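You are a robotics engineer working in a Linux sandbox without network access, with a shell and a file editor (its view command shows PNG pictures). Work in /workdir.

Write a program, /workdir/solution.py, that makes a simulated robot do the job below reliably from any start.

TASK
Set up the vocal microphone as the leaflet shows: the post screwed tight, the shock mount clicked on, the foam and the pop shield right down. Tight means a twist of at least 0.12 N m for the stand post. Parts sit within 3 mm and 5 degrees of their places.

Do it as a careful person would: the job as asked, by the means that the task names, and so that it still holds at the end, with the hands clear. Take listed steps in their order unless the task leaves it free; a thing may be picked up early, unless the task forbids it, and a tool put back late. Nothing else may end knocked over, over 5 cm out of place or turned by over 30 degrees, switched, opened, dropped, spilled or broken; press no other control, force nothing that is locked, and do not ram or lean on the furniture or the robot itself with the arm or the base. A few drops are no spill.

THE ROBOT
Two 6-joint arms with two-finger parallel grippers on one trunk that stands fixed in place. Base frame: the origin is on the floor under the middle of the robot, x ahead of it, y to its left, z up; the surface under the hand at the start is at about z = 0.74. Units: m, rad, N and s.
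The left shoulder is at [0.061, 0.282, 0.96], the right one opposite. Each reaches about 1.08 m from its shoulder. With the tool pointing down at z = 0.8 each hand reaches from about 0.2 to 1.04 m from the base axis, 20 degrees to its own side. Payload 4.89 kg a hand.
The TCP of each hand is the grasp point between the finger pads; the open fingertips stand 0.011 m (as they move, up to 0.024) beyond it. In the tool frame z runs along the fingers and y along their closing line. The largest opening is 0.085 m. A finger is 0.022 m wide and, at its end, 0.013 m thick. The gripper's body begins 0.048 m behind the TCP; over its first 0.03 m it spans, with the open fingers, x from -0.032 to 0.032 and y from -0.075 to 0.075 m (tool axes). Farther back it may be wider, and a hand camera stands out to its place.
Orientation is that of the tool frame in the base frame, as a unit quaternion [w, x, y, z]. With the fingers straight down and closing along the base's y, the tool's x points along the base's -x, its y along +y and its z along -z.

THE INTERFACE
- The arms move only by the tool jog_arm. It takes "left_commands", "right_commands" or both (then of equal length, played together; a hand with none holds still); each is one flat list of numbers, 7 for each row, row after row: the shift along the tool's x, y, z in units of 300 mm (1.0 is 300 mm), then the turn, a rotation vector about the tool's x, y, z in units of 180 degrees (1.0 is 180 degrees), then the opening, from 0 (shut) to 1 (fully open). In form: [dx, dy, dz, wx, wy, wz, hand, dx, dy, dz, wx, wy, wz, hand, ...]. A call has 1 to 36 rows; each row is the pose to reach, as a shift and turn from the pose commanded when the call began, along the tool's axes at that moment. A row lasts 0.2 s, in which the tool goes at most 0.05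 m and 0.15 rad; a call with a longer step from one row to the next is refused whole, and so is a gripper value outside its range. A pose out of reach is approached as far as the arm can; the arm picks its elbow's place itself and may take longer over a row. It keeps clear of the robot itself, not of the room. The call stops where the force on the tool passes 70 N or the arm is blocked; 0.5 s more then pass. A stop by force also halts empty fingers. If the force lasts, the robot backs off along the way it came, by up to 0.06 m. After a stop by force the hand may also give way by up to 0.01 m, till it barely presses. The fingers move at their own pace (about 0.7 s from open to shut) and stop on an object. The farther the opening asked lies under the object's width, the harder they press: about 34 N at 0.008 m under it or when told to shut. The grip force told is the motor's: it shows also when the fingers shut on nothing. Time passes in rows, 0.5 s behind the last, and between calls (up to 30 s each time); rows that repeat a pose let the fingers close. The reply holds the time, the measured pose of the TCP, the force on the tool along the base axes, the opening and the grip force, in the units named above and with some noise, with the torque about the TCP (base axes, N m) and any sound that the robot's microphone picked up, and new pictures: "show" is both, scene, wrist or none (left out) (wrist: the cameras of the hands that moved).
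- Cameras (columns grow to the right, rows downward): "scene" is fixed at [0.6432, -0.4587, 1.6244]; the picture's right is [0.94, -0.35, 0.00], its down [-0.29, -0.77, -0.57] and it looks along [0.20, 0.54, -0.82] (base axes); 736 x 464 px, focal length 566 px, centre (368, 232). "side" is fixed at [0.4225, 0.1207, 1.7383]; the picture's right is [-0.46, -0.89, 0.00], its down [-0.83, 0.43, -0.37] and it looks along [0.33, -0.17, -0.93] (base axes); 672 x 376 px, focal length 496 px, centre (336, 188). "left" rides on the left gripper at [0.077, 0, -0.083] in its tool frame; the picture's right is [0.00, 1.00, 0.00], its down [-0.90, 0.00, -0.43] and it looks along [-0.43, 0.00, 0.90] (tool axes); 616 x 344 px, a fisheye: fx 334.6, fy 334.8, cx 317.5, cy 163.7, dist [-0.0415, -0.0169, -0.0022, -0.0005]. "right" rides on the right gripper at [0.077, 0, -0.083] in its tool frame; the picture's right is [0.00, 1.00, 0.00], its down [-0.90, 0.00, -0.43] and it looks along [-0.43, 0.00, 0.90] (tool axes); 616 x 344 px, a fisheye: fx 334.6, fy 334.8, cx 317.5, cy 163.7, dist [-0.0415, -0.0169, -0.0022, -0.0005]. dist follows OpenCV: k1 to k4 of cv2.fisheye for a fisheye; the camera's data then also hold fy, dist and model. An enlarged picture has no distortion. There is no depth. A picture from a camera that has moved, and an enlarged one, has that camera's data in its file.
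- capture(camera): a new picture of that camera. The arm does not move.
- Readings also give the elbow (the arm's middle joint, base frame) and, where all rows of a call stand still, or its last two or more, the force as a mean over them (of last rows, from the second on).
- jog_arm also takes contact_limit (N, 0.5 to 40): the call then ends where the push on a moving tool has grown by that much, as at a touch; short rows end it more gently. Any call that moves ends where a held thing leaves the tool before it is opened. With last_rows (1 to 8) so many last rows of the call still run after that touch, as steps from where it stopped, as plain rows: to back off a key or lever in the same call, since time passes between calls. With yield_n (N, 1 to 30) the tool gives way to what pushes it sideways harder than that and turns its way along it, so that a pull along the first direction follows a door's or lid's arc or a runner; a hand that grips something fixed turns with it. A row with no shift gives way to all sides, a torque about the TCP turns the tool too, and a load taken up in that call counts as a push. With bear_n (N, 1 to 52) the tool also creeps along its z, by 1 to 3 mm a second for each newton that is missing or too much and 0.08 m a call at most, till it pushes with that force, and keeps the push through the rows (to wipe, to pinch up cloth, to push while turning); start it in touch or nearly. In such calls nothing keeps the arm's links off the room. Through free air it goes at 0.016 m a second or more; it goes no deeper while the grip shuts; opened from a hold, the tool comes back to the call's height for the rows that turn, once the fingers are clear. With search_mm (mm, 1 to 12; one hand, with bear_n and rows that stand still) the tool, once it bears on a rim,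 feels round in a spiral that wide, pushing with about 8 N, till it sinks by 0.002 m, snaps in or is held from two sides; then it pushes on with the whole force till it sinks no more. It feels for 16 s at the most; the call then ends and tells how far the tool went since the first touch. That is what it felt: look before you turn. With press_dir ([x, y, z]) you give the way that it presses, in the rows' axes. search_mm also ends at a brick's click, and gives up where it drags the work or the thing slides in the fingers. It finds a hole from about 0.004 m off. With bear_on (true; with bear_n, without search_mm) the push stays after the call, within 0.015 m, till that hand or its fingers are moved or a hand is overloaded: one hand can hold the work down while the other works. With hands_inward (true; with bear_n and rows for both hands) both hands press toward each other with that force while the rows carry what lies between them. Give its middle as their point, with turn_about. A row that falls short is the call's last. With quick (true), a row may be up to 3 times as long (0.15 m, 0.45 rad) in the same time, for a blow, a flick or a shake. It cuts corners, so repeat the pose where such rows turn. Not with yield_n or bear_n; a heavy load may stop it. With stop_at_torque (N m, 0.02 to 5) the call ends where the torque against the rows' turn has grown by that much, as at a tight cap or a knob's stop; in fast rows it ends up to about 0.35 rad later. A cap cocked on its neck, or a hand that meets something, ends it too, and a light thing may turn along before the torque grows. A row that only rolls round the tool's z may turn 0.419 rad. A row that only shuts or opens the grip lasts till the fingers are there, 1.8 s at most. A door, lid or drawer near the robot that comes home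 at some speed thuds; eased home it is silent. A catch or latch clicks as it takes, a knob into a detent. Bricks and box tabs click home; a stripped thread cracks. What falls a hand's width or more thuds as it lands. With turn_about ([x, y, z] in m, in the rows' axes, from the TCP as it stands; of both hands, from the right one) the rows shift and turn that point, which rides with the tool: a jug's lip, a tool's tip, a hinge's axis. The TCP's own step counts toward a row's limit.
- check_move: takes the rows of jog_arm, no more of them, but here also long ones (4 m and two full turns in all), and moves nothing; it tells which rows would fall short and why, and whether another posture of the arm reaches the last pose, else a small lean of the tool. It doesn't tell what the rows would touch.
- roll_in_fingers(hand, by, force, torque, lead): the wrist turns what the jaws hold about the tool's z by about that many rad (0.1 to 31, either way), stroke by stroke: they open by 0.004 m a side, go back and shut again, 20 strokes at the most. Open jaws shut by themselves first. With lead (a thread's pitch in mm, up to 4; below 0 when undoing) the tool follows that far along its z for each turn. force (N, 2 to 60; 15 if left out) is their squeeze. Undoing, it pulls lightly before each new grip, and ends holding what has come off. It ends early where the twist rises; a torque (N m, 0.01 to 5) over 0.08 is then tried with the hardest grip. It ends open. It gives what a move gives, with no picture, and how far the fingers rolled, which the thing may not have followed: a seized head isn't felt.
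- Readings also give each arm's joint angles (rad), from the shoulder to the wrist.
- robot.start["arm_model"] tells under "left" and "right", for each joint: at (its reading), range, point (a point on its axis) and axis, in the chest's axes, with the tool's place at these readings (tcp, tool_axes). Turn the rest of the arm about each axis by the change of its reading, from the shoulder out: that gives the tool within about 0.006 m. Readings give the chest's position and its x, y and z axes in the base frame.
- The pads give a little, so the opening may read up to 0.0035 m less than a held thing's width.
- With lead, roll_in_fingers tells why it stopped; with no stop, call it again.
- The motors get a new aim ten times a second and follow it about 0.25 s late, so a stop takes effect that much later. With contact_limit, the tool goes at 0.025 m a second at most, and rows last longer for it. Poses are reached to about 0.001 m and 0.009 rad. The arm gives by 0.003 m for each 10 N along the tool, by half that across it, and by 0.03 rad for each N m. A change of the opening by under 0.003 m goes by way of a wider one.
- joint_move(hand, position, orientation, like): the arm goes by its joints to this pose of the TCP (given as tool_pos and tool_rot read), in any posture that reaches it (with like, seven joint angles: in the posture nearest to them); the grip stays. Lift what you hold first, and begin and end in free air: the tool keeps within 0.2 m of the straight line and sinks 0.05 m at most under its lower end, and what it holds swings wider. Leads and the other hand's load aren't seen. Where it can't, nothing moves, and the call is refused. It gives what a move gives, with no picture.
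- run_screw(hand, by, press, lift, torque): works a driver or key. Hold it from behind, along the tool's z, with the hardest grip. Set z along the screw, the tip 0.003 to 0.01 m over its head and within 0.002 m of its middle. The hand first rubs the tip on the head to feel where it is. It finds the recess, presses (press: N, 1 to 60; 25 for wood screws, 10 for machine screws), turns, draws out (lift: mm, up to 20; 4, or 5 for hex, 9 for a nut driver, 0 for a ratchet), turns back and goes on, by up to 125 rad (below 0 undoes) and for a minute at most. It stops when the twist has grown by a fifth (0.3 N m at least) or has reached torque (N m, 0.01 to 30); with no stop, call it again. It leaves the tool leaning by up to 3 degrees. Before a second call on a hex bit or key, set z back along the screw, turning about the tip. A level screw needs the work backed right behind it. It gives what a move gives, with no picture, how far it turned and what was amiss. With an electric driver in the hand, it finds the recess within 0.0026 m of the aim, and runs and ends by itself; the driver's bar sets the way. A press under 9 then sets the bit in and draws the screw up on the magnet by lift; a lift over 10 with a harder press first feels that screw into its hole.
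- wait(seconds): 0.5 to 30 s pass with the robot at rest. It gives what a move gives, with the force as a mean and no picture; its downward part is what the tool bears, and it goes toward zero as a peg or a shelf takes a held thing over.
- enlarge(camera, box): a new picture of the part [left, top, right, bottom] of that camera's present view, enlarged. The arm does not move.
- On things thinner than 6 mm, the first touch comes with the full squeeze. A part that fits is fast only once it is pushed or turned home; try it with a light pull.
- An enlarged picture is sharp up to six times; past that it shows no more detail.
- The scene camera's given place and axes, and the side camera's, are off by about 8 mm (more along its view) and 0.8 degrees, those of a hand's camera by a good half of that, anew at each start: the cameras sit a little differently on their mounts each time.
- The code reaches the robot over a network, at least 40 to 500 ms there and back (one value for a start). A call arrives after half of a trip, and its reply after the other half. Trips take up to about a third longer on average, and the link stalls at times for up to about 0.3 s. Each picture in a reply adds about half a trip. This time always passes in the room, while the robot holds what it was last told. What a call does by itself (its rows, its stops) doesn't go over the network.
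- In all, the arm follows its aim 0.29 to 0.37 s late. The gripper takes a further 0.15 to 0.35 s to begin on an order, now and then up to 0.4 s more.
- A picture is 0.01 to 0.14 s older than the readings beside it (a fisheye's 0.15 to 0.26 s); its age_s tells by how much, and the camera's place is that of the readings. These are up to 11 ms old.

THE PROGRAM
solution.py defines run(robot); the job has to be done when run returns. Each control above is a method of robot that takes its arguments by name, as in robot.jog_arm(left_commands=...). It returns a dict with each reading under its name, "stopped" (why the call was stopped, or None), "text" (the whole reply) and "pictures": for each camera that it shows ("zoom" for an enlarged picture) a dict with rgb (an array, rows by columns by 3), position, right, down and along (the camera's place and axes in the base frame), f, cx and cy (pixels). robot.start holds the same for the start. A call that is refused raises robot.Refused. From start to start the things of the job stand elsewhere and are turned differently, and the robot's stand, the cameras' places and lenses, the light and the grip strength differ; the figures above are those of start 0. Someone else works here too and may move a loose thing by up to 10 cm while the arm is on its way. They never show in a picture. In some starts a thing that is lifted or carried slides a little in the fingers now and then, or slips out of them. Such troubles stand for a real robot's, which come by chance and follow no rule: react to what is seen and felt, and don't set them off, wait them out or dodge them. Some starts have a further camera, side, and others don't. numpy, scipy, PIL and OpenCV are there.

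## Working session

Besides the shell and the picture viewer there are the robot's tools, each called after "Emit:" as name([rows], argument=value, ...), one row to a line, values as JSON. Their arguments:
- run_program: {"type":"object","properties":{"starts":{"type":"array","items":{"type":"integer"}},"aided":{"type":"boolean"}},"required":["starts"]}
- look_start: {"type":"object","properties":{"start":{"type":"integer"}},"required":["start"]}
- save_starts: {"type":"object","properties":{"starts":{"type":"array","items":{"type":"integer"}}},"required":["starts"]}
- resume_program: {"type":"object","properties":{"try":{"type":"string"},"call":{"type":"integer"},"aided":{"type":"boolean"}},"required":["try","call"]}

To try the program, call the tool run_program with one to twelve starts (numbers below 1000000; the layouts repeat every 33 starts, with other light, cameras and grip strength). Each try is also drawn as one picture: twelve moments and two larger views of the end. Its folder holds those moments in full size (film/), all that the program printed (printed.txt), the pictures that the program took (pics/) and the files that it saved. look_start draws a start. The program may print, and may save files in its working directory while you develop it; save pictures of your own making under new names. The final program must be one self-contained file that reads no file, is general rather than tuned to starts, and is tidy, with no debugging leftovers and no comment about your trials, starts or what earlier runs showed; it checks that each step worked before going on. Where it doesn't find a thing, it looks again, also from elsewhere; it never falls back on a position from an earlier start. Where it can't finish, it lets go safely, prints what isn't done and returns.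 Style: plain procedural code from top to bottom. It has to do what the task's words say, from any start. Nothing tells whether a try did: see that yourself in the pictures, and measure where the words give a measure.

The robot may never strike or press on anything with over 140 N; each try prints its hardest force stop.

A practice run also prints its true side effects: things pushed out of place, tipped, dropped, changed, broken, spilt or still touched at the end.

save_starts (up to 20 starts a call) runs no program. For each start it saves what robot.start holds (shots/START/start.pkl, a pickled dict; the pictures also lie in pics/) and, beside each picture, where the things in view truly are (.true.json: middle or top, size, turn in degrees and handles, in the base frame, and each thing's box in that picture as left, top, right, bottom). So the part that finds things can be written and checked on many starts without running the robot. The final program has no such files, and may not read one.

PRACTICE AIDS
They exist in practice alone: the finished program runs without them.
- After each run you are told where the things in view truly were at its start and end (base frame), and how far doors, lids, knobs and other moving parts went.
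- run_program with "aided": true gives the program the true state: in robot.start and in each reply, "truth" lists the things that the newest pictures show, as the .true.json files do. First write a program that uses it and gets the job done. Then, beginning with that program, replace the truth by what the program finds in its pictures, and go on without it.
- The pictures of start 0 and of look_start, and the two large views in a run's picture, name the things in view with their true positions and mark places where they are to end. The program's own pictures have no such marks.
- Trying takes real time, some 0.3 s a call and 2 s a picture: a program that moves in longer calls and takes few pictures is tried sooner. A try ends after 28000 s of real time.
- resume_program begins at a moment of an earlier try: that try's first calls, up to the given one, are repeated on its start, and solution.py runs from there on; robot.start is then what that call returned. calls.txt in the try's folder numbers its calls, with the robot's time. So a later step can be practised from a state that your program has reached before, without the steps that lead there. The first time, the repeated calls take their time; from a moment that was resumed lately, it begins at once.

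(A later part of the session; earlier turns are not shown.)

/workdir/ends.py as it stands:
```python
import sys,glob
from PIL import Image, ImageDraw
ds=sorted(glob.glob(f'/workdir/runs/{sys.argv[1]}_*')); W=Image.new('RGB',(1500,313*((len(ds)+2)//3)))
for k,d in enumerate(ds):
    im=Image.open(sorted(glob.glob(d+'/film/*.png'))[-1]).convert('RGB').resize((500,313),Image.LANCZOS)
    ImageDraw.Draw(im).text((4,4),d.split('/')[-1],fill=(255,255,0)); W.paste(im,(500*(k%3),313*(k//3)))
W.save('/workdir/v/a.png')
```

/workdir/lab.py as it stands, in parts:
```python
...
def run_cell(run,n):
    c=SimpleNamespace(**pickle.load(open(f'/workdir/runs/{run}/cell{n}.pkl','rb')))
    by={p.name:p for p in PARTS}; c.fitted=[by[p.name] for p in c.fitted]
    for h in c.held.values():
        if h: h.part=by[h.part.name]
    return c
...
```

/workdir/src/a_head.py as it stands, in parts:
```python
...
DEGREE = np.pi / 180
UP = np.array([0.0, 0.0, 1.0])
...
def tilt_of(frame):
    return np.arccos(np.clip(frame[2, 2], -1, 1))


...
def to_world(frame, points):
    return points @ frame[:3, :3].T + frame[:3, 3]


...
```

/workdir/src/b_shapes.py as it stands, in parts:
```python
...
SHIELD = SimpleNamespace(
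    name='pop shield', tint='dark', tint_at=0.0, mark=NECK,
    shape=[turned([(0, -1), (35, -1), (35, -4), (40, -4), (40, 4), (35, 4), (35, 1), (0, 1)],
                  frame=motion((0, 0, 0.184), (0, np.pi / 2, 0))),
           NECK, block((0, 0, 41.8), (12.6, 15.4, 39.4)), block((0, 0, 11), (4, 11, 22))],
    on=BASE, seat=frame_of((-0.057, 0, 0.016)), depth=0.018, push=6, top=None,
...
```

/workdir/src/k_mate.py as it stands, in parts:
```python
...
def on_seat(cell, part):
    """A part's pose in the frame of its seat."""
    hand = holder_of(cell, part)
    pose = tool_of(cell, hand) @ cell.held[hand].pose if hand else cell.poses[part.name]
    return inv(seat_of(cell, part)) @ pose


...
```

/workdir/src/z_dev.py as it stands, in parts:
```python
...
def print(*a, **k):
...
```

View /workdir/v/a.png

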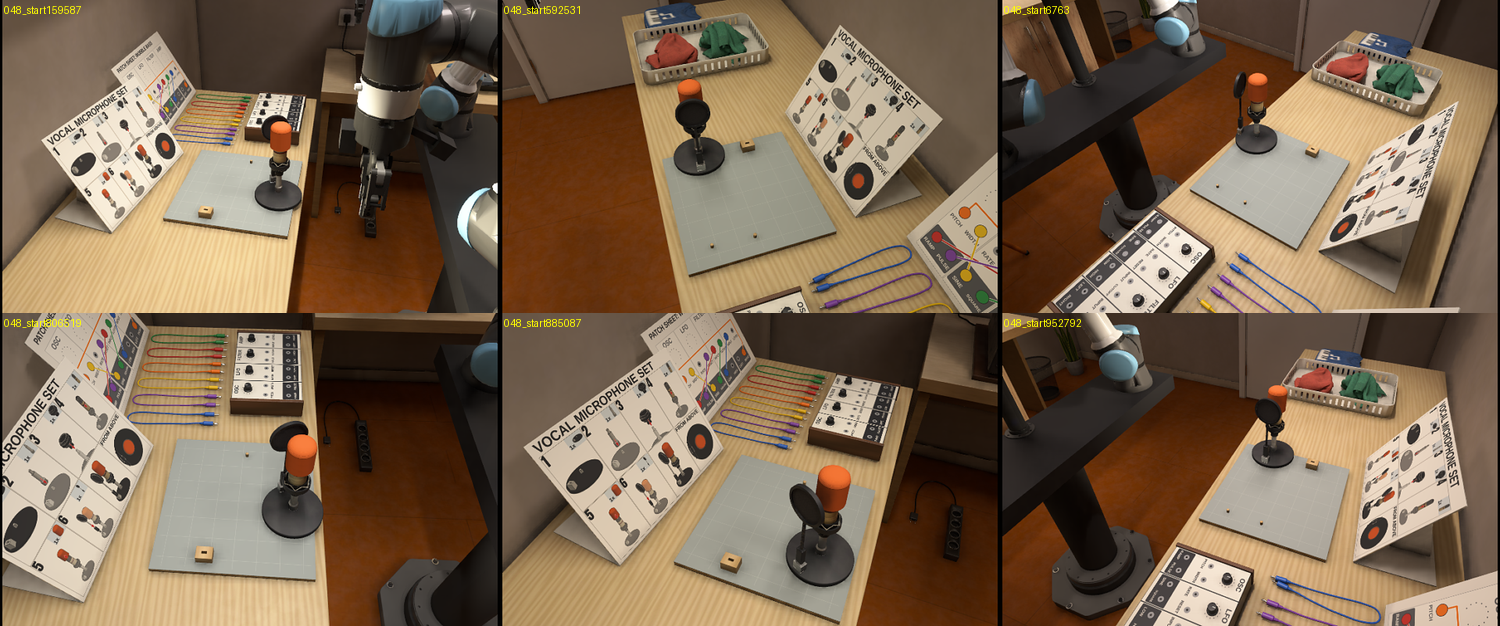

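Emit:
run_program(starts=[42110,822468,893937,899598,496422,385537])

```text
start 42110: the program ran to its end; ended at 563 s after 230 calls; force stops 0; side effects: none; picture: runs/049_start42110/film.png
truly, at the start (base frame, m): round stand base middle [0.598, 0.162, 0.769], turned -14.0 degrees; vocal microphone middle [0.877, 0.062, 0.814], turned 122.0 degrees; foam windscreen middle [0.842, -0.101, 0.78], turned -63.0 degrees; pop shield middle [0.787, 0.26, 0.864], turned -90.0 degrees; stand post middle [0.619, 0.046, 0.79], turned -19.0 degrees; shock mount middle [0.729, -0.094, 0.766], turned -76.0 degrees; synthesiser tuning knob middle [0.725, -0.237, 0.803], turned to -0.0 degrees (shut -135.0, open 135.0); synthesiser speed knob middle [0.725, -0.309, 0.803], turned to -0.0 degrees (shut -135.0, open 135.0); synthesiser brightness knob middle [0.725, -0.381, 0.803], turned to -0.0 degrees (shut -135.0, open 135.0); desk synthesiser middle [0.673, -0.345, 0.769], turned -90.0 degrees; purple patch plug middle [0.826, -0.257, 0.746], turned -90.0 degrees; purple patch plug middle [0.826, -0.223, 0.746], turned -90.0 degrees; synthesiser loudness knob middle [0.725, -0.453, 0.803], turned to -0.0 degrees (shut -135.0, open 135.0); yellow patch plug middle [0.826, -0.293, 0.746], turned -90.0 degrees; blue patch plug middle [0.826, -0.187, 0.746], turned -90.0 degrees; yellow patch plug middle [0.826, -0.327, 0.746], turned -90.0 degrees
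truly, at the end (base frame, m): round stand base middle [0.599, 0.162, 0.769], turned -14.0 degrees; vocal microphone middle [0.599, 0.162, 0.92], turned 124.0 degrees; foam windscreen middle [0.6, 0.161, 0.962], turned -123.0 degrees; pop shield middle [0.544, 0.176, 0.88], turned -15.0 degrees; stand post middle [0.599, 0.162, 0.811], turned 51.0 degrees; shock mount middle [0.599, 0.162, 0.859], turned -120.0 degrees
truly, parts that move: synthesiser tuning knob turns from -135 (shut) to 135 (open) degrees: -0 at the start, -0 to -0 on the way, -0 at the end; synthesiser speed knob turns from -135 (shut) to 135 (open) degrees: -0 at the start, -0 to -0 on the way, -0 at the end; synthesiser brightness knob turns from -135 (shut) to 135 (open) degrees: -0 at the start, -0 to -0 on the way, -0 at the end; synthesiser loudness knob turns from -135 (shut) to 135 (open) degrees: -0 at the start, -0 to -0 on the way, -0 at the end
The post is on.
The shock mount is on.
The microphone is on.
The foam is on.
The pop shield is on.

start 822468: the program ran to its end; ended at 690 s after 249 calls; force stops 0; side effects: none; picture: runs/049_start822468/film.png
truly, at the start (base frame, m): round stand base middle [0.65, 0.121, 0.769], turned -95.0 degrees; vocal microphone middle [0.812, -0.209, 0.802], turned 3.0 degrees; foam windscreen middle [0.778, 0.016, 0.786], turned -147.0 degrees; pop shield middle [0.814, 0.139, 0.864], turned -95.0 degrees; stand post middle [0.619, -0.185, 0.778], turned 157.0 degrees; shock mount middle [0.701, -0.208, 0.766], turned 123.0 degrees; synthesiser tuning knob middle [0.725, -0.337, 0.803], turned to -0.0 degrees (shut -135.0, open 135.0); synthesiser speed knob middle [0.725, -0.409, 0.803], turned to -0.0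 degrees (shut -135.0, open 135.0); desk synthesiser middle [0.673, -0.445, 0.769], turned -90.0 degrees; blue patch plug middle [0.826, -0.253, 0.746], turned -90.0 degrees; blue patch plug middle [0.826, -0.287, 0.746], turned -90.0 degrees; synthesiser brightness knob middle [0.725, -0.481, 0.803], turned to -0.0 degrees (shut -135.0, open 135.0); purple patch plug middle [0.826, -0.323, 0.746], turned -90.0 degrees; microphone work board middle [0.742, -0.002, 0.757], turned -95.0 degrees; purple patch plug middle [0.826, -0.357, 0.746], turned -90.0 degrees; yellow patch plug middle [0.826, -0.393, 0.746], turned -90.0 degrees
truly, at the end (base frame, m): round stand base middle [0.651, 0.121, 0.769], turned -96.0 degrees; vocal microphone middle [0.651, 0.122, 0.92], turned 42.0 degrees; foam windscreen middle [0.651, 0.12, 0.961], turned -139.0 degrees; pop shield middle [0.657, 0.18, 0.88], turned -96.0 degrees; stand post middle [0.651, 0.121, 0.811], turned 157.0 degrees; shock mount middle [0.651, 0.121, 0.859], turned 103.0 degrees
truly, parts that move: synthesiser tuning knob turns from -135 (shut) to 135 (open) degrees: -0 at the start, -0 to -0 on the way, -0 at the end; synthesiser speed knob turns from -135 (shut) to 135 (open) degrees: -0 at the start, -0 to -0 on the way, -0 at the end; synthesiser brightness knob turns from -135 (shut) to 135 (open) degrees: -0 at the start, -0 to -0 on the way, -0 at the end
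The post is on.
Trouble: the shock mount is no longer where it was
The shock mount is on.
The microphone is on.
The foam is on.
The pop shield is on.

start 893937: the program ran to its end; ended at 712 s after 273 calls; force stops 0; side effects: none; picture: runs/049_start893937/film.png
truly, at the start (base frame, m): round stand base middle [0.661, 0.019, 0.769], turned 12.0 degrees; vocal microphone middle [0.89, -0.209, 0.762], turned 3.0 degrees; foam windscreen middle [0.868, 0.301, 0.768], turned 171.0 degrees; pop shield middle [0.8, 0.201, 0.864], turned -90.0 degrees; stand post middle [0.604, -0.14, 0.778], turned -29.0 degrees; shock mount middle [0.778, -0.17, 0.766], turned -79.0 degrees; synthesiser tuning knob middle [0.725, -0.287, 0.803], turned to -0.0 degrees (shut -135.0, open 135.0); synthesiser speed knob middle [0.725, -0.359, 0.803], turned to -0.0 degrees (shut -135.0, open 135.0); desk synthesiser middle [0.673, -0.395, 0.769], turned -90.0 degrees; synthesiser brightness knob middle [0.725, -0.431, 0.803], turned to -0.0 degrees (shut -135.0, open 135.0); synthesiser loudness knob middle [0.725, -0.503, 0.803], turned to -0.0 degrees (shut -135.0, open 135.0); purple patch plug middle [0.826, -0.273, 0.746], turned -93.0 degrees; purple patch plug middle [0.826, -0.307, 0.746], turned -90.0 degrees; blue patch plug middle [0.836, -0.241, 0.746], turned -91.0 degrees; yellow patch plug middle [0.826, -0.343, 0.746], turned -90.0 degrees; blue patch plug middle [0.837, -0.217, 0.747], turned -85.0 degrees
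truly, at the end (base frame, m): round stand base middle [0.661, 0.02, 0.769], turned 12.0 degrees; vocal microphone middle [0.661, 0.02, 0.92], turned 38.0 degrees; foam windscreen middle [0.662, 0.02, 0.962], turned 108.0 degrees; pop shield middle [0.607, 0.008, 0.88], turned -168.0 degrees; stand post middle [0.661, 0.02, 0.811], turned 73.0 degrees; shock mount middle [0.661, 0.02, 0.859], turned -149.0 degrees
truly, parts that move: synthesiser tuning knob turns from -135 (shut) to 135 (open) degrees: -0 at the start, -0 to -0 on the way, -0 at the end; synthesiser speed knob turns from -135 (shut) to 135 (open) degrees: -0 at the start, -0 to -0 on the way, -0 at the end; synthesiser brightness knob turns from -135 (shut) to 135 (open) degrees: -0 at the start, -0 to -0 on the way, -0 at the end; synthesiser loudness knob turns from -135 (shut) to 135 (open) degrees: -0 at the start, -0 to -0 on the way, -0 at the end
The post is on.
The shock mount is on.
Trouble: the right hand falls short of its goal: stopped in row 17 (right hand): the force on the tool changed by as much as was asked; the commanded pose now lies on the row's line, as far along as the tool got
The microphone is on.
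The foam is on.
The pop shield is on.

start 899598: the program ran to its end; ended at 620 s after 254 calls; force stops 0; side effects: none; picture: runs/049_start899598/film.png
truly, at the start (base frame, m): round stand base middle [0.636, 0.094, 0.769], turned 79.0 degrees; vocal microphone middle [0.891, -0.032, 0.814], turned 152.0 degrees; foam windscreen middle [0.887, 0.119, 0.786], turned -143.0 degrees; pop shield middle [0.788, 0.188, 0.864], turned -86.0 degrees; stand post middle [0.671, -0.213, 0.778], turned -51.0 degrees; shock mount middle [0.708, -0.112, 0.778], turned -21.0 degrees; synthesiser tuning knob middle [0.725, -0.337, 0.803], turned to -0.0 degrees (shut -135.0, open 135.0); synthesiser speed knob middle [0.725, -0.409, 0.803], turned to -0.0 degrees (shut -135.0, open 135.0); blue patch plug middle [0.826, -0.253, 0.746], turned -90.0 degrees; blue patch plug middle [0.826, -0.287, 0.746], turned -90.0 degrees; purple patch plug middle [0.826, -0.323, 0.746], turned -90.0 degrees; desk synthesiser middle [0.673, -0.445, 0.769], turned -90.0 degrees; purple patch plug middle [0.826, -0.357, 0.746], turned -90.0 degrees; synthesiser brightness knob middle [0.725, -0.481, 0.803], turned to -0.0 degrees (shut -135.0, open 135.0); yellow patch plug middle [0.826, -0.393, 0.746], turned -90.0 degrees; yellow patch plug middle [0.826, -0.427, 0.746], turned -90.0 degrees
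truly, at the end (base frame, m): round stand base middle [0.637, 0.094, 0.769], turned 79.0 degrees; vocal microphone middle [0.637, 0.094, 0.92], turned 171.0 degrees; foam windscreen middle [0.638, 0.095, 0.962], turned -154.0 degrees; pop shield middle [0.626, 0.039, 0.88], turned -102.0 degrees; stand post middle [0.637, 0.094, 0.811], turned -145.0 degrees; shock mount middle [0.637, 0.094, 0.859], turned -2.0 degrees
truly, parts that move: synthesiser tuning knob turns from -135 (shut) to 135 (open) degrees: -0 at the start, -0 to -0 on the way, -0 at the end; synthesiser speed knob turns from -135 (shut) to 135 (open) degrees: -0 at the start, -0 to -0 on the way, -0 at the end; synthesiser brightness knob turns from -135 (shut) to 135 (open) degrees: -0 at the start, -0 to -0 on the way, -0 at the end
The post is on.
The shock mount is on.
The microphone is on.
The foam is on.
The pop shield is on.

start 496422: the program ran to its end; ended at 583 s after 205 calls; force stops 0; side effects: none; picture: runs/049_start496422/film.png
truly, at the start (base frame, m): round stand base middle [0.753, 0.215, 0.769], turned 179.0 degrees; vocal microphone middle [0.937, 0.027, 0.814], turned -7.0 degrees; foam windscreen middle [0.798, 0.371, 0.774], turned -118.0 degrees; pop shield middle [0.84, 0.31, 0.864], turned -89.0 degrees; stand post middle [0.75, -0.051, 0.778], turned 12.0 degrees; shock mount middle [0.826, 0.096, 0.778], turned -77.0 degrees; synthesiser tuning knob middle [0.775, -0.187, 0.803], turned to -0.0 degrees (shut -135.0, open 135.0); synthesiser speed knob middle [0.775, -0.259, 0.803], turned to -0.0 degrees (shut -135.0, open 135.0); desk synthesiser middle [0.723, -0.295, 0.769], turned -90.0 degrees; synthesiser brightness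 knob middle [0.775, -0.331, 0.803], turned to -0.0 degrees (shut -135.0, open 135.0); red t-shirt middle [0.737, 0.821, 0.774]; microphone work board middle [0.782, 0.162, 0.757], turned -89.0 degrees; blue patch plug middle [0.876, -0.103, 0.746], turned -90.0 degrees; blue patch plug middle [0.876, -0.137, 0.746], turned -90.0 degrees; purple patch plug middle [0.876, -0.173, 0.746], turned -90.0 degrees
truly, at the end (base frame, m): round stand base middle [0.752, 0.214, 0.769], turned 179.0 degrees; vocal microphone middle [0.753, 0.214, 0.92], turned 7.0 degrees; foam windscreen middle [0.751, 0.214, 0.962], turned -30.0 degrees; pop shield middle [0.81, 0.213, 0.88], turned 178.0 degrees; stand post middle [0.752, 0.214, 0.811], turned 107.0 degrees; shock mount middle [0.752, 0.214, 0.859], turned -49.0 degrees
truly, parts that move: synthesiser tuning knob turns from -135 (shut) to 135 (open) degrees: -0 at the start, -0 to -0 on the way, -0 at the end; synthesiser speed knob turns from -135 (shut) to 135 (open) degrees: -0 at the start, -0 to -0 on the way, -0 at the end; synthesiser brightness knob turns from -135 (shut) to 135 (open) degrees: -0 at the start, -0 to -0 on the way, -0 at the end; synthesiser loudness knob turns from -135 (shut) to 135 (open) degrees: -0 at the start, -0 to -0 on the way, -0 at the end
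The post is on.
The shock mount is on.
The microphone is on.
The foam is on.
The pop shield is on.

start 385537: the program ran to its end; ended at 882 s after 323 calls; force stops 0; side effects: none; picture: runs/049_start385537/film.png
truly, at the start (base frame, m): round stand base middle [0.613, 0.159, 0.769], turned 14.0 degrees; vocal microphone middle [0.899, -0.203, 0.762], turned -1.0 degrees; foam windscreen middle [0.751, 0.061, 0.786], turned 32.0 degrees; pop shield middle [0.793, 0.212, 0.864], turned -87.0 degrees; stand post middle [0.669, -0.166, 0.778], turned 113.0 degrees; shock mount middle [0.735, -0.147, 0.763], turned -36.0 degrees; synthesiser tuning knob middle [0.725, -0.287, 0.803], turned to -0.0 degrees (shut -135.0, open 135.0); synthesiser speed knob middle [0.725, -0.359, 0.803], turned to -0.0 degrees (shut -135.0, open 135.0); desk synthesiser middle [0.673, -0.395, 0.769], turned -90.0 degrees; synthesiser brightness knob middle [0.725, -0.431, 0.803], turned to -0.0 degrees (shut -135.0, open 135.0); blue patch plug middle [0.826, -0.203, 0.746], turned -90.0 degrees; blue patch plug middle [0.826, -0.237, 0.746], turned -90.0 degrees; purple patch plug middle [0.826, -0.273, 0.746], turned -90.0 degrees; microphone work board middle [0.74, 0.062, 0.757], turned -87.0 degrees; purple patch plug middle [0.826, -0.307, 0.746], turned -90.0 degrees
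truly, at the end (base frame, m): round stand base middle [0.612, 0.158, 0.769], turned 14.0 degrees; vocal microphone middle [0.613, 0.158, 0.92], turned 91.0 degrees; foam windscreen middle [0.613, 0.158, 0.962], turned 44.0 degrees; pop shield middle [0.559, 0.144, 0.88], turned -166.0 degrees; stand post middle [0.612, 0.158, 0.811], turned 99.0 degrees; shock mount middle [0.612, 0.158, 0.859], turned 9.0 degrees
truly, parts that move: synthesiser tuning knob turns from -135 (shut) to 135 (open) degrees: -0 at the start, -0 to -0 on the way, -0 at the end; synthesiser speed knob turns from -135 (shut) to 135 (open) degrees: -0 at the start, -0 to -0 on the way, -0 at the end; synthesiser brightness knob turns from -135 (shut) to 135 (open) degrees: -0 at the start, -0 to -0 on the way, -0 at the end
The post is on.
Trouble: the shock mount is no longer where it was
The shock mount is on.
Trouble: the microphone has slipped out of the fingers
The microphone is on.
The foam is on.
The pop shield is on.
```

```bash
cd /workdir && python ends.py 049 && cat > t_sh.py <<'E'
exec(open('lab.py').read())
import os
TR={1001:((0.816,-0.014),(0.757,-0.012)),1012:((0.666,0.085),(0.724,0.08)),1020:((0.646,0.174),(0.703,0.167)),1009:((0.627,0.092),(0.679,0.108)),1013:((0.637,0.094),(0.624,0.037)),1010:((0.65,0.1),(0.597,0.115))}
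for d in sorted(glob.glob('runs/0[34][0-9]_*')):
    run=d.split('/')[1]
    ns=[int(f[4:-4]) for f in os.listdir(d) if f.startswith('cell')]
    if not ns or int(run[:3])<39: continue
    c=run_cell(run,max(ns))
    if len(c.fitted)<5: continue
    p=on_seat(c,SHIELD); m=to_world(p,UP*0.112); s=int(run.split('start')[1])
    print(run,'origin',(p[:2,3]*1e3).round(1),'tilt',round(tilt_of(p)/DEGREE,1),'middle',(m[:2]*1e3).round(1),'true',round(57-1e3*norm(np.subtract(*TR[s])),1) if s in TR else '')
E
python t_sh.py
```

```text
039_start103 origin [-0.   0.4] tilt 0.8 middle [ 1.4 -0. ] true 
039_start225 origin [-0.2 -0.1] tilt 1.0 middle [-2.1  0. ] true 
039_start240 origin [-0.8  0.4] tilt 0.7 middle [-2.2  0.5] true 
039_start241 origin [-0.4  0.2] tilt 0.1 middle [-0.4  0.1] true 
039_start242 origin [-0.1  0.1] tilt 0.1 middle [-0.4  0.2] true 
039_start243 origin [0.1 0.1] tilt 0.7 middle [1.5 0.1] true 
040_start34 origin [-0.3 -0.5] tilt 0.7 middle [-1.7 -0.5] true 
040_start38 origin [-1. -0.] tilt 0.3 middle [-1.5  0.3] true 
040_start40 origin [-0.2 -0.1] tilt 0.2 middle [-0.4 -0.5] true 
040_start43 origin [ 0.3 -0.5] tilt 0.0 middle [ 0.3 -0.4] true 
040_start45 origin [-0.1  1. ] tilt 1.2 middle [2.3 0.8] true 
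042_start244 origin [ 0.1 -0.3] tilt 1.0 middle [ 2.1 -0.3] true 
042_start245 origin [0.3 0.4] tilt 0.9 middle [-1.4 -0.1] true 
042_start246 origin [-0.6  0.1] tilt 0.9 middle [-2.3  0.1] true 
042_start247 origin [ 1.1 -0. ] tilt 0.2 middle [0.8 0. ] true 
042_start248 origin [1.1 0.2] tilt 0.5 middle [0.2 0.7] true 
042_start249 origin [0.1 0.6] tilt 0.7 middle [1.5 0.5] true 
043_start252 origin [-0.3  0.1] tilt 1.2 middle [-2.6 -0. ] true 
043_start253 origin [-0.3  0.8] tilt 1.1 middle [-2.3  0.3] true 
043_start264 origin [-0.7  0.8] tilt 0.7 middle [-2.1  0.6] true 
043_start266 origin [-0.7  0.2] tilt 0.8 middle [0.8 0.1] true 
043_start270 origin [-0.5  0.9] tilt 0.9 middle [-2.2  0.4] true 
043_start272 origin [-1.1 -0.8] tilt 0.6 middle [-2.2 -0.6] true 
044_start255 origin [-0.  -0.2] tilt 0.8 middle [ 1.6 -0.1] true 
044_start256 origin [-1.5  0.1] tilt 0.6 middle [-2.6  0.1] true 
044_start257 origin [-0.3  0.2] tilt 0.9 middle [-2.   0.2] true 
044_start262 origin [-0.1 -0.6] tilt 0.7 middle [ 1.2 -0.1] true 
044_start265 origin [-1.   0.2] tilt 0.6 middle [-2.   0.4] true 
044_start267 origin [-0.9 -0.2] tilt 0.8 middle [-2.5 -0.6] true 
047_start1001 origin [-0.1 -0.2] tilt 0.8 middle [-1.8 -0.2] true -2.0
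047_start1009 origin [0.1 0. ] tilt 0.7 middle [1.5 0.3] true 2.6
047_start1010 origin [0.4 0.3] tilt 0.6 middle [1.5 0.2] true 1.9
047_start1012 origin [-0.7  0.3] tilt 0.6 middle [-1.8  0. ] true -1.2
047_start1013 origin [-1.4  1. ] tilt 0.6 middle [-2.5  0.5] true -1.5
047_start1020 origin [-0.5  0.1] tilt 0.2 middle [-0.5 -0.3] true -0.4
```

View /workdir/v/a.png

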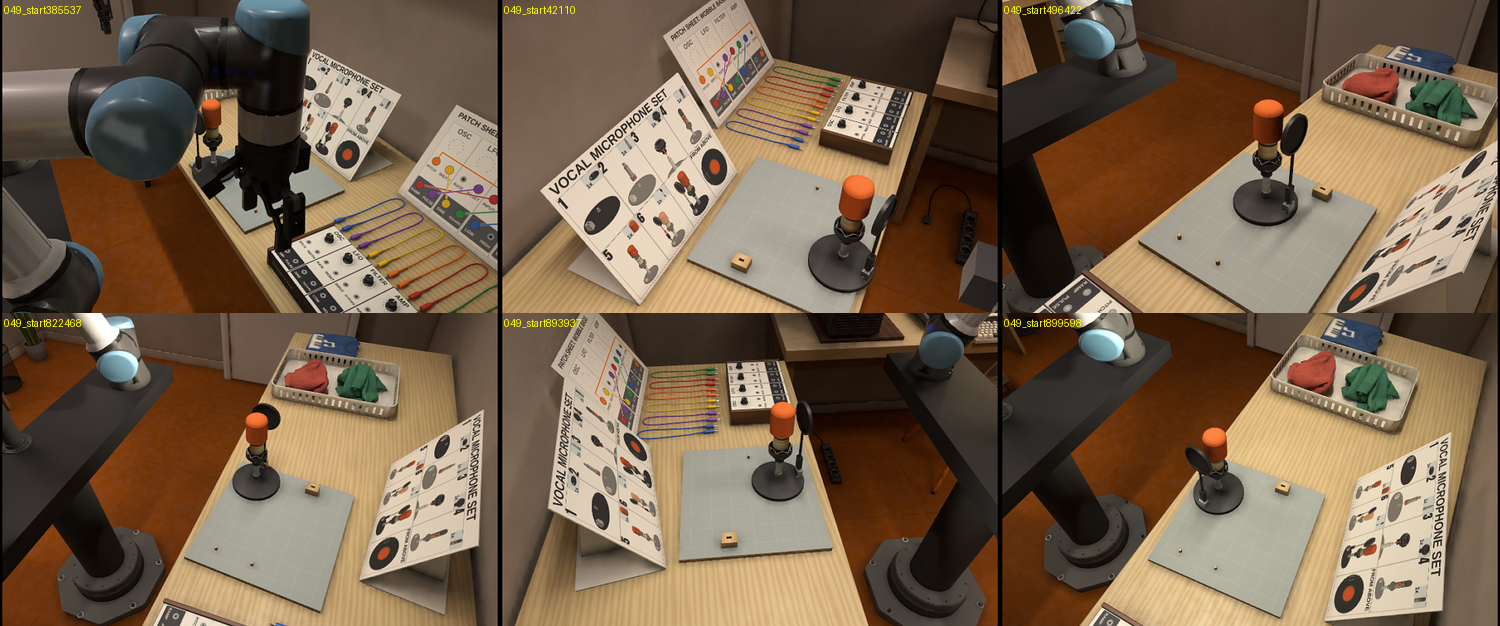

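View /workdir/runs/049_start385537/film.png

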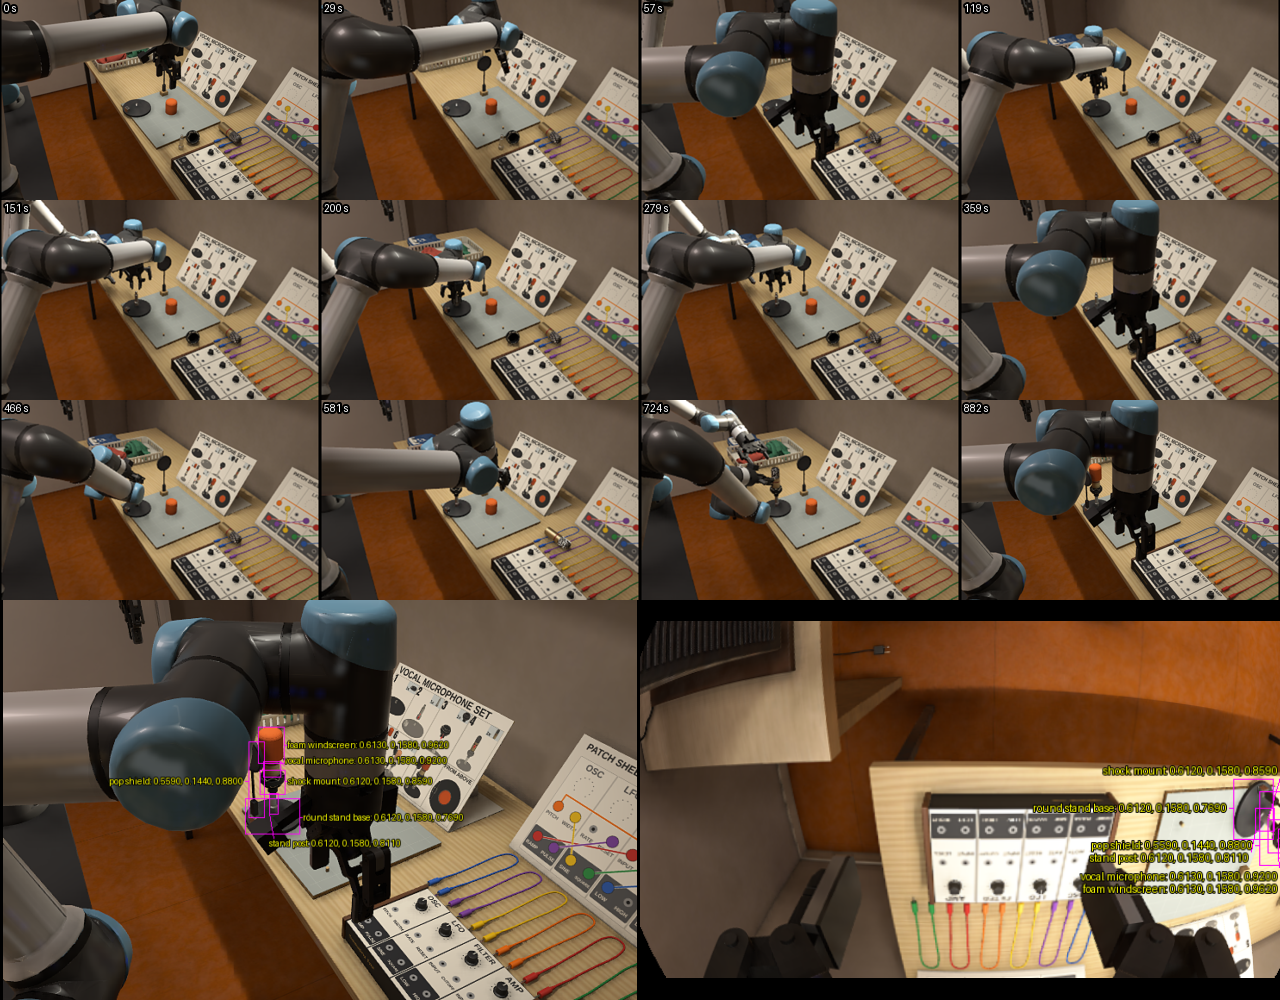

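Emit:
run_program(starts=[330004,330013,330021,330025,330029,330028])

```text
start 330004: the program ran to its end; ended at 652 s after 239 calls; force stops 0; side effects: none; picture: runs/050_start330004/film.png
truly, at the start (base frame, m): round stand base middle [0.625, 0.136, 0.769], turned 136.0 degrees; vocal microphone middle [0.98, -0.083, 0.759], turned 73.0 degrees; foam windscreen middle [0.593, -0.091, 0.786], turned -109.0 degrees; pop shield middle [0.818, 0.191, 0.864], turned -94.0 degrees; stand post middle [0.695, -0.14, 0.778], turned -64.0 degrees; shock mount middle [0.755, -0.074, 0.778], turned 32.0 degrees; synthesiser tuning knob middle [0.725, -0.287, 0.803], turned to -0.0 degrees (shut -135.0, open 135.0); synthesiser speed knob middle [0.725, -0.359, 0.803], turned to -0.0 degrees (shut -135.0, open 135.0); desk synthesiser middle [0.673, -0.395, 0.769], turned -90.0 degrees; synthesiser brightness knob middle [0.725, -0.431, 0.803], turned to -0.0 degrees (shut -135.0, open 135.0); synthesiser loudness knob middle [0.725, -0.503, 0.803], turned to -0.0 degrees (shut -135.0, open 135.0)
truly, at the end (base frame, m): round stand base middle [0.627, 0.138, 0.769], turned 135.0 degrees; vocal microphone middle [0.626, 0.138, 0.92], turned 155.0 degrees; foam windscreen middle [0.625, 0.139, 0.962], turned -94.0 degrees; pop shield middle [0.666, 0.099, 0.88], turned -44.0 degrees; stand post middle [0.627, 0.138, 0.811], turned -25.0 degrees; shock mount middle [0.627, 0.138, 0.859], turned -26.0 degrees
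truly, parts that move: synthesiser tuning knob turns from -135 (shut) to 135 (open) degrees: -0 at the start, -0 to -0 on the way, -0 at the end; synthesiser speed knob turns from -135 (shut) to 135 (open) degrees: -0 at the start, -0 to -0 on the way, -0 at the end; synthesiser brightness knob turns from -135 (shut) to 135 (open) degrees: -0 at the start, -0 to -0 on the way, -0 at the end; synthesiser loudness knob turns from -135 (shut) to 135 (open) degrees: -0 at the start, -0 to -0 on the way, -0 at the end
The post is on.
The shock mount is on.
The microphone is on.
The foam is on.
The pop shield is on.

start 330013: the program ran to its end; ended at 627 s after 233 calls; force stops 0; side effects: none; picture: runs/050_start330013/film.png
truly, at the start (base frame, m): round stand base middle [0.645, 0.061, 0.769], turned 61.0 degrees; vocal microphone middle [0.892, -0.221, 0.762], turned 2.0 degrees; foam windscreen middle [0.859, 0.094, 0.786], turned 7.0 degrees; pop shield middle [0.8, 0.201, 0.864], turned -90.0 degrees; stand post middle [0.695, -0.167, 0.778], turned -145.0 degrees; shock mount middle [0.774, -0.122, 0.778], turned 0.0 degrees; synthesiser tuning knob middle [0.725, -0.287, 0.803], turned to -0.0 degrees (shut -135.0, open 135.0); synthesiser speed knob middle [0.725, -0.359, 0.803], turned to -0.0 degrees (shut -135.0, open 135.0); desk synthesiser middle [0.673, -0.395, 0.769], turned -90.0 degrees; synthesiser brightness knob middle [0.725, -0.431, 0.803], turned to -0.0 degrees (shut -135.0, open 135.0); microphone work board middle [0.74, 0.055, 0.757], turned -90.0 degrees; synthesiser loudness knob middle [0.725, -0.503, 0.803], turned to -0.0 degrees (shut -135.0, open 135.0); purple patch plug middle [0.826, -0.273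, 0.746], turned -93.0 degrees; blue patch plug middle [0.826, -0.237, 0.746], turned -90.0 degrees; purple patch plug middle [0.826, -0.307, 0.746], turned -90.0 degrees; blue patch plug middle [0.826, -0.203, 0.746], turned -90.0 degrees
truly, at the end (base frame, m): round stand base middle [0.646, 0.06, 0.769], turned 60.0 degrees; vocal microphone middle [0.646, 0.061, 0.92], turned 131.0 degrees; foam windscreen middle [0.646, 0.062, 0.962], turned -22.0 degrees; pop shield middle [0.618, 0.012, 0.88], turned -120.0 degrees; stand post middle [0.646, 0.06, 0.811], turned -138.0 degrees; shock mount middle [0.646, 0.06, 0.859], turned 30.0 degrees
truly, parts that move: synthesiser tuning knob turns from -135 (shut) to 135 (open) degrees: -0 at the start, -0 to -0 on the way, -0 at the end; synthesiser speed knob turns from -135 (shut) to 135 (open) degrees: -0 at the start, -0 to -0 on the way, -0 at the end; synthesiser brightness knob turns from -135 (shut) to 135 (open) degrees: -0 at the start, -0 to -0 on the way, -0 at the end; synthesiser loudness knob turns from -135 (shut) to 135 (open) degrees: -0 at the start, -0 to -0 on the way, -0 at the end
The post is on.
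The shock mount is on.
The microphone is on.
The foam is on.
The pop shield is on.

start 330021: the program ran to its end; ended at 713 s after 268 calls; force stops 0; side effects: none; picture: runs/050_start330021/film.png
truly, at the start (base frame, m): round stand base middle [0.661, 0.185, 0.769], turned -26.0 degrees; vocal microphone middle [0.907, 0.013, 0.814], turned 59.0 degrees; foam windscreen middle [0.874, 0.181, 0.786], turned 107.0 degrees; pop shield middle [0.85, 0.251, 0.864], turned -90.0 degrees; stand post middle [0.597, -0.014, 0.778], turned 126.0 degrees; shock mount middle [0.771, -0.121, 0.763], turned -83.0 degrees; synthesiser tuning knob middle [0.775, -0.237, 0.803], turned to -0.0 degrees (shut -135.0, open 135.0); synthesiser speed knob middle [0.775, -0.309, 0.803], turned to -0.0 degrees (shut -135.0, open 135.0); desk synthesiser middle [0.723, -0.345, 0.769], turned -90.0 degrees; synthesiser brightness knob middle [0.775, -0.381, 0.803], turned to -0.0 degrees (shut -135.0, open 135.0); synthesiser loudness knob middle [0.775, -0.453, 0.803], turned to -0.0 degrees (shut -135.0, open 135.0); blue patch plug middle [0.876, -0.187, 0.746], turned -90.0 degrees; blue patch plug middle [0.876, -0.153, 0.746], turned -90.0 degrees; purple patch plug middle [0.876, -0.223, 0.746], turned -90.0 degrees; purple patch plug middle [0.876, -0.257, 0.746], turned -90.0 degrees; yellow patch plug middle [0.876, -0.293, 0.746], turned -90.0 degrees
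truly, at the end (base frame, m): round stand base middle [0.659, 0.185, 0.769], turned -27.0 degrees; vocal microphone middle [0.659, 0.185, 0.92], turned 79.0 degrees; foam windscreen middle [0.66, 0.185, 0.961], turned 66.0 degrees; pop shield middle [0.607, 0.211, 0.88], turned -26.0 degrees; stand post middle [0.659, 0.185, 0.811], turned 100.0 degrees; shock mount middle [0.659, 0.185, 0.859], turned 51.0 degrees
truly, parts that move: synthesiser tuning knob turns from -135 (shut) to 135 (open) degrees: -0 at the start, -0 to -0 on the way, -0 at the end; synthesiser speed knob turns from -135 (shut) to 135 (open) degrees: -0 at the start, -0 to -0 on the way, -0 at the end; synthesiser brightness knob turns from -135 (shut) to 135 (open) degrees: -0 at the start, -0 to -0 on the way, -0 at the end; synthesiser loudness knob turns from -135 (shut) to 135 (open) degrees: -0 at the start, -0 to -0 on the way, -0 at the end
The post is on.
The shock mount is on.
The microphone is on.
The foam is on.
The pop shield is on.

start 330025: the program ran to its end; ended at 746 s after 289 calls; force stops 0; side effects: none; picture: runs/050_start330025/film.png
truly, at the start (base frame, m): round stand base middle [0.618, 0.053, 0.769], turned -123.0 degrees; vocal microphone middle [0.829, -0.066, 0.814], turned -173.0 degrees; foam windscreen middle [0.837, 0.048, 0.786], turned -117.0 degrees; pop shield middle [0.8, 0.151, 0.864], turned -90.0 degrees; stand post middle [0.617, -0.201, 0.778], turned 0.0 degrees; shock mount middle [0.693, -0.201, 0.763], turned -158.0 degrees; synthesiser tuning knob middle [0.725, -0.337, 0.803], turned to -0.0 degrees (shut -135.0, open 135.0); synthesiser speed knob middle [0.725, -0.409, 0.803], turned to -0.0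 degrees (shut -135.0, open 135.0); synthesiser brightness knob middle [0.725, -0.481, 0.803], turned to -0.0 degrees (shut -135.0, open 135.0); desk synthesiser middle [0.673, -0.445, 0.769], turned -90.0 degrees; synthesiser loudness knob middle [0.725, -0.553, 0.803], turned to -0.0 degrees (shut -135.0, open 135.0); purple patch plug middle [0.826, -0.357, 0.746], turned -90.0 degrees; yellow patch plug middle [0.826, -0.393, 0.746], turned -90.0 degrees; purple patch plug middle [0.826, -0.323, 0.746], turned -90.0 degrees; yellow patch plug middle [0.826, -0.427, 0.746], turned -90.0 degrees; blue patch plug middle [0.826, -0.287, 0.746], turned -90.0 degrees
truly, at the end (base frame, m): round stand base middle [0.617, 0.053, 0.769], turned -123.0 degrees; vocal microphone middle [0.618, 0.054, 0.92], turned -179.0 degrees; foam windscreen middle [0.617, 0.053, 0.962], turned -148.0 degrees; pop shield middle [0.65, 0.103, 0.88], turned -123.0 degrees; stand post middle [0.617, 0.053, 0.811], turned -128.0 degrees; shock mount middle [0.617, 0.053, 0.859], turned 20.0 degrees
truly, parts that move: synthesiser tuning knob turns from -135 (shut) to 135 (open) degrees: -0 at the start, -0 to -0 on the way, -0 at the end; synthesiser speed knob turns from -135 (shut) to 135 (open) degrees: -0 at the start, -0 to -0 on the way, -0 at the end; synthesiser brightness knob turns from -135 (shut) to 135 (open) degrees: -0 at the start, -0 to -0 on the way, -0 at the end; synthesiser loudness knob turns from -135 (shut) to 135 (open) degrees: -0 at the start, -0 to -0 on the way, -0 at the end
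The post is on.
The shock mount is on.
The microphone is on.
The foam is on.
The pop shield is on.

start 330029: the program ran to its end; ended at 568 s after 220 calls; force stops 0; side effects: none; picture: runs/050_start330029/film.png
truly, at the start (base frame, m): round stand base middle [0.659, 0.053, 0.769], turned 93.0 degrees; vocal microphone middle [0.891, 0.06, 0.814], turned -172.0 degrees; foam windscreen middle [0.918, -0.101, 0.78], turned -102.0 degrees; pop shield middle [0.85, 0.251, 0.864], turned -90.0 degrees; stand post middle [0.614, -0.098, 0.778], turned -23.0 degrees; shock mount middle [0.701, -0.09, 0.766], turned 143.0 degrees; synthesiser tuning knob middle [0.775, -0.237, 0.803], turned to -0.0 degrees (shut -135.0, open 135.0); synthesiser speed knob middle [0.775, -0.309, 0.803], turned to -0.0 degrees (shut -135.0, open 135.0); microphone work board middle [0.79, 0.105, 0.757], turned -90.0 degrees; desk synthesiser middle [0.723, -0.345, 0.769], turned -90.0 degrees; synthesiser brightness knob middle [0.775, -0.381, 0.803], turned to -0.0 degrees (shut -135.0, open 135.0); synthesiser loudness knob middle [0.775, -0.453, 0.803], turned to -0.0 degrees (shut -135.0, open 135.0); purple patch plug middle [0.876, -0.223, 0.746], turned -90.0 degrees; purple patch plug middle [0.876, -0.257, 0.746], turned -90.0 degrees; blue patch plug middle [0.876, -0.187, 0.746], turned -90.0 degrees; yellow patch plug middle [0.876, -0.293, 0.746], turned -90.0 degrees
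truly, at the end (base frame, m): round stand base middle [0.659, 0.053, 0.769], turned 93.0 degrees; vocal microphone middle [0.659, 0.053, 0.92], turned 142.0 degrees; foam windscreen middle [0.66, 0.053, 0.962], turned -66.0 degrees; pop shield middle [0.661, -0.002, 0.88], turned -87.0 degrees; stand post middle [0.659, 0.053, 0.811], turned -76.0 degrees; shock mount middle [0.659, 0.053, 0.859], turned 116.0 degrees
truly, parts that move: synthesiser tuning knob turns from -135 (shut) to 135 (open) degrees: -0 at the start, -0 to -0 on the way, -0 at the end; synthesiser speed knob turns from -135 (shut) to 135 (open) degrees: -0 at the start, -0 to -0 on the way, -0 at the end; synthesiser brightness knob turns from -135 (shut) to 135 (open) degrees: -0 at the start, -0 to -0 on the way, -0 at the end; synthesiser loudness knob turns from -135 (shut) to 135 (open) degrees: -0 at the start, -0 to -0 on the way, -0 at the end
The post is on.
The shock mount is on.
The microphone is on.
The foam is on.
The pop shield is on.

start 330028: the program ran to its end; ended at 573 s after 217 calls; force stops 0; side effects: none; picture: runs/050_start330028/film.png
truly, at the start (base frame, m): round stand base middle [0.696, 0.084, 0.769], turned 95.0 degrees; vocal microphone middle [0.885, -0.203, 0.802], turned 174.0 degrees; foam windscreen middle [0.918, 0.128, 0.786], turned -9.0 degrees; pop shield middle [0.852, 0.182, 0.864], turned -85.0 degrees; stand post middle [0.698, -0.225, 0.778], turned 139.0 degrees; shock mount middle [0.83, -0.137, 0.778], turned 168.0 degrees; synthesiser tuning knob middle [0.775, -0.337, 0.803], turned to -0.0 degrees (shut -135.0, open 135.0); synthesiser speed knob middle [0.775, -0.409, 0.803], turned to -0.0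 degrees (shut -135.0, open 135.0); desk synthesiser middle [0.723, -0.445, 0.769], turned -90.0 degrees; synthesiser brightness knob middle [0.775, -0.481, 0.803], turned to -0.0 degrees (shut -135.0, open 135.0); synthesiser loudness knob middle [0.775, -0.553, 0.803], turned to -0.0 degrees (shut -135.0, open 135.0); blue patch plug middle [0.876, -0.287, 0.746], turned -90.0 degrees; blue patch plug middle [0.876, -0.253, 0.746], turned -90.0 degrees; purple patch plug middle [0.876, -0.323, 0.746], turned -90.0 degrees; purple patch plug middle [0.876, -0.357, 0.746], turned -90.0 degrees; yellow patch plug middle [0.876, -0.393, 0.746], turned -90.0 degrees
truly, at the end (base frame, m): round stand base middle [0.696, 0.084, 0.769], turned 95.0 degrees; vocal microphone middle [0.695, 0.085, 0.92], turned -151.0 degrees; foam windscreen middle [0.695, 0.086, 0.962], turned -41.0 degrees; pop shield middle [0.7, 0.03, 0.88], turned -85.0 degrees; stand post middle [0.696, 0.084, 0.811], turned 67.0 degrees; shock mount middle [0.696, 0.084, 0.859], turned -143.0 degrees
truly, parts that move: synthesiser tuning knob turns from -135 (shut) to 135 (open) degrees: -0 at the start, -0 to -0 on the way, -0 at the end; synthesiser speed knob turns from -135 (shut) to 135 (open) degrees: -0 at the start, -0 to -0 on the way, -0 at the end; synthesiser brightness knob turns from -135 (shut) to 135 (open) degrees: -0 at the start, -0 to -0 on the way, -0 at the end; synthesiser loudness knob turns from -135 (shut) to 135 (open) degrees: -0 at the start, -0 to -0 on the way, -0 at the end
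The post is on.
The shock mount is on.
The microphone is on.
The foam is on.
The pop shield is on.
```

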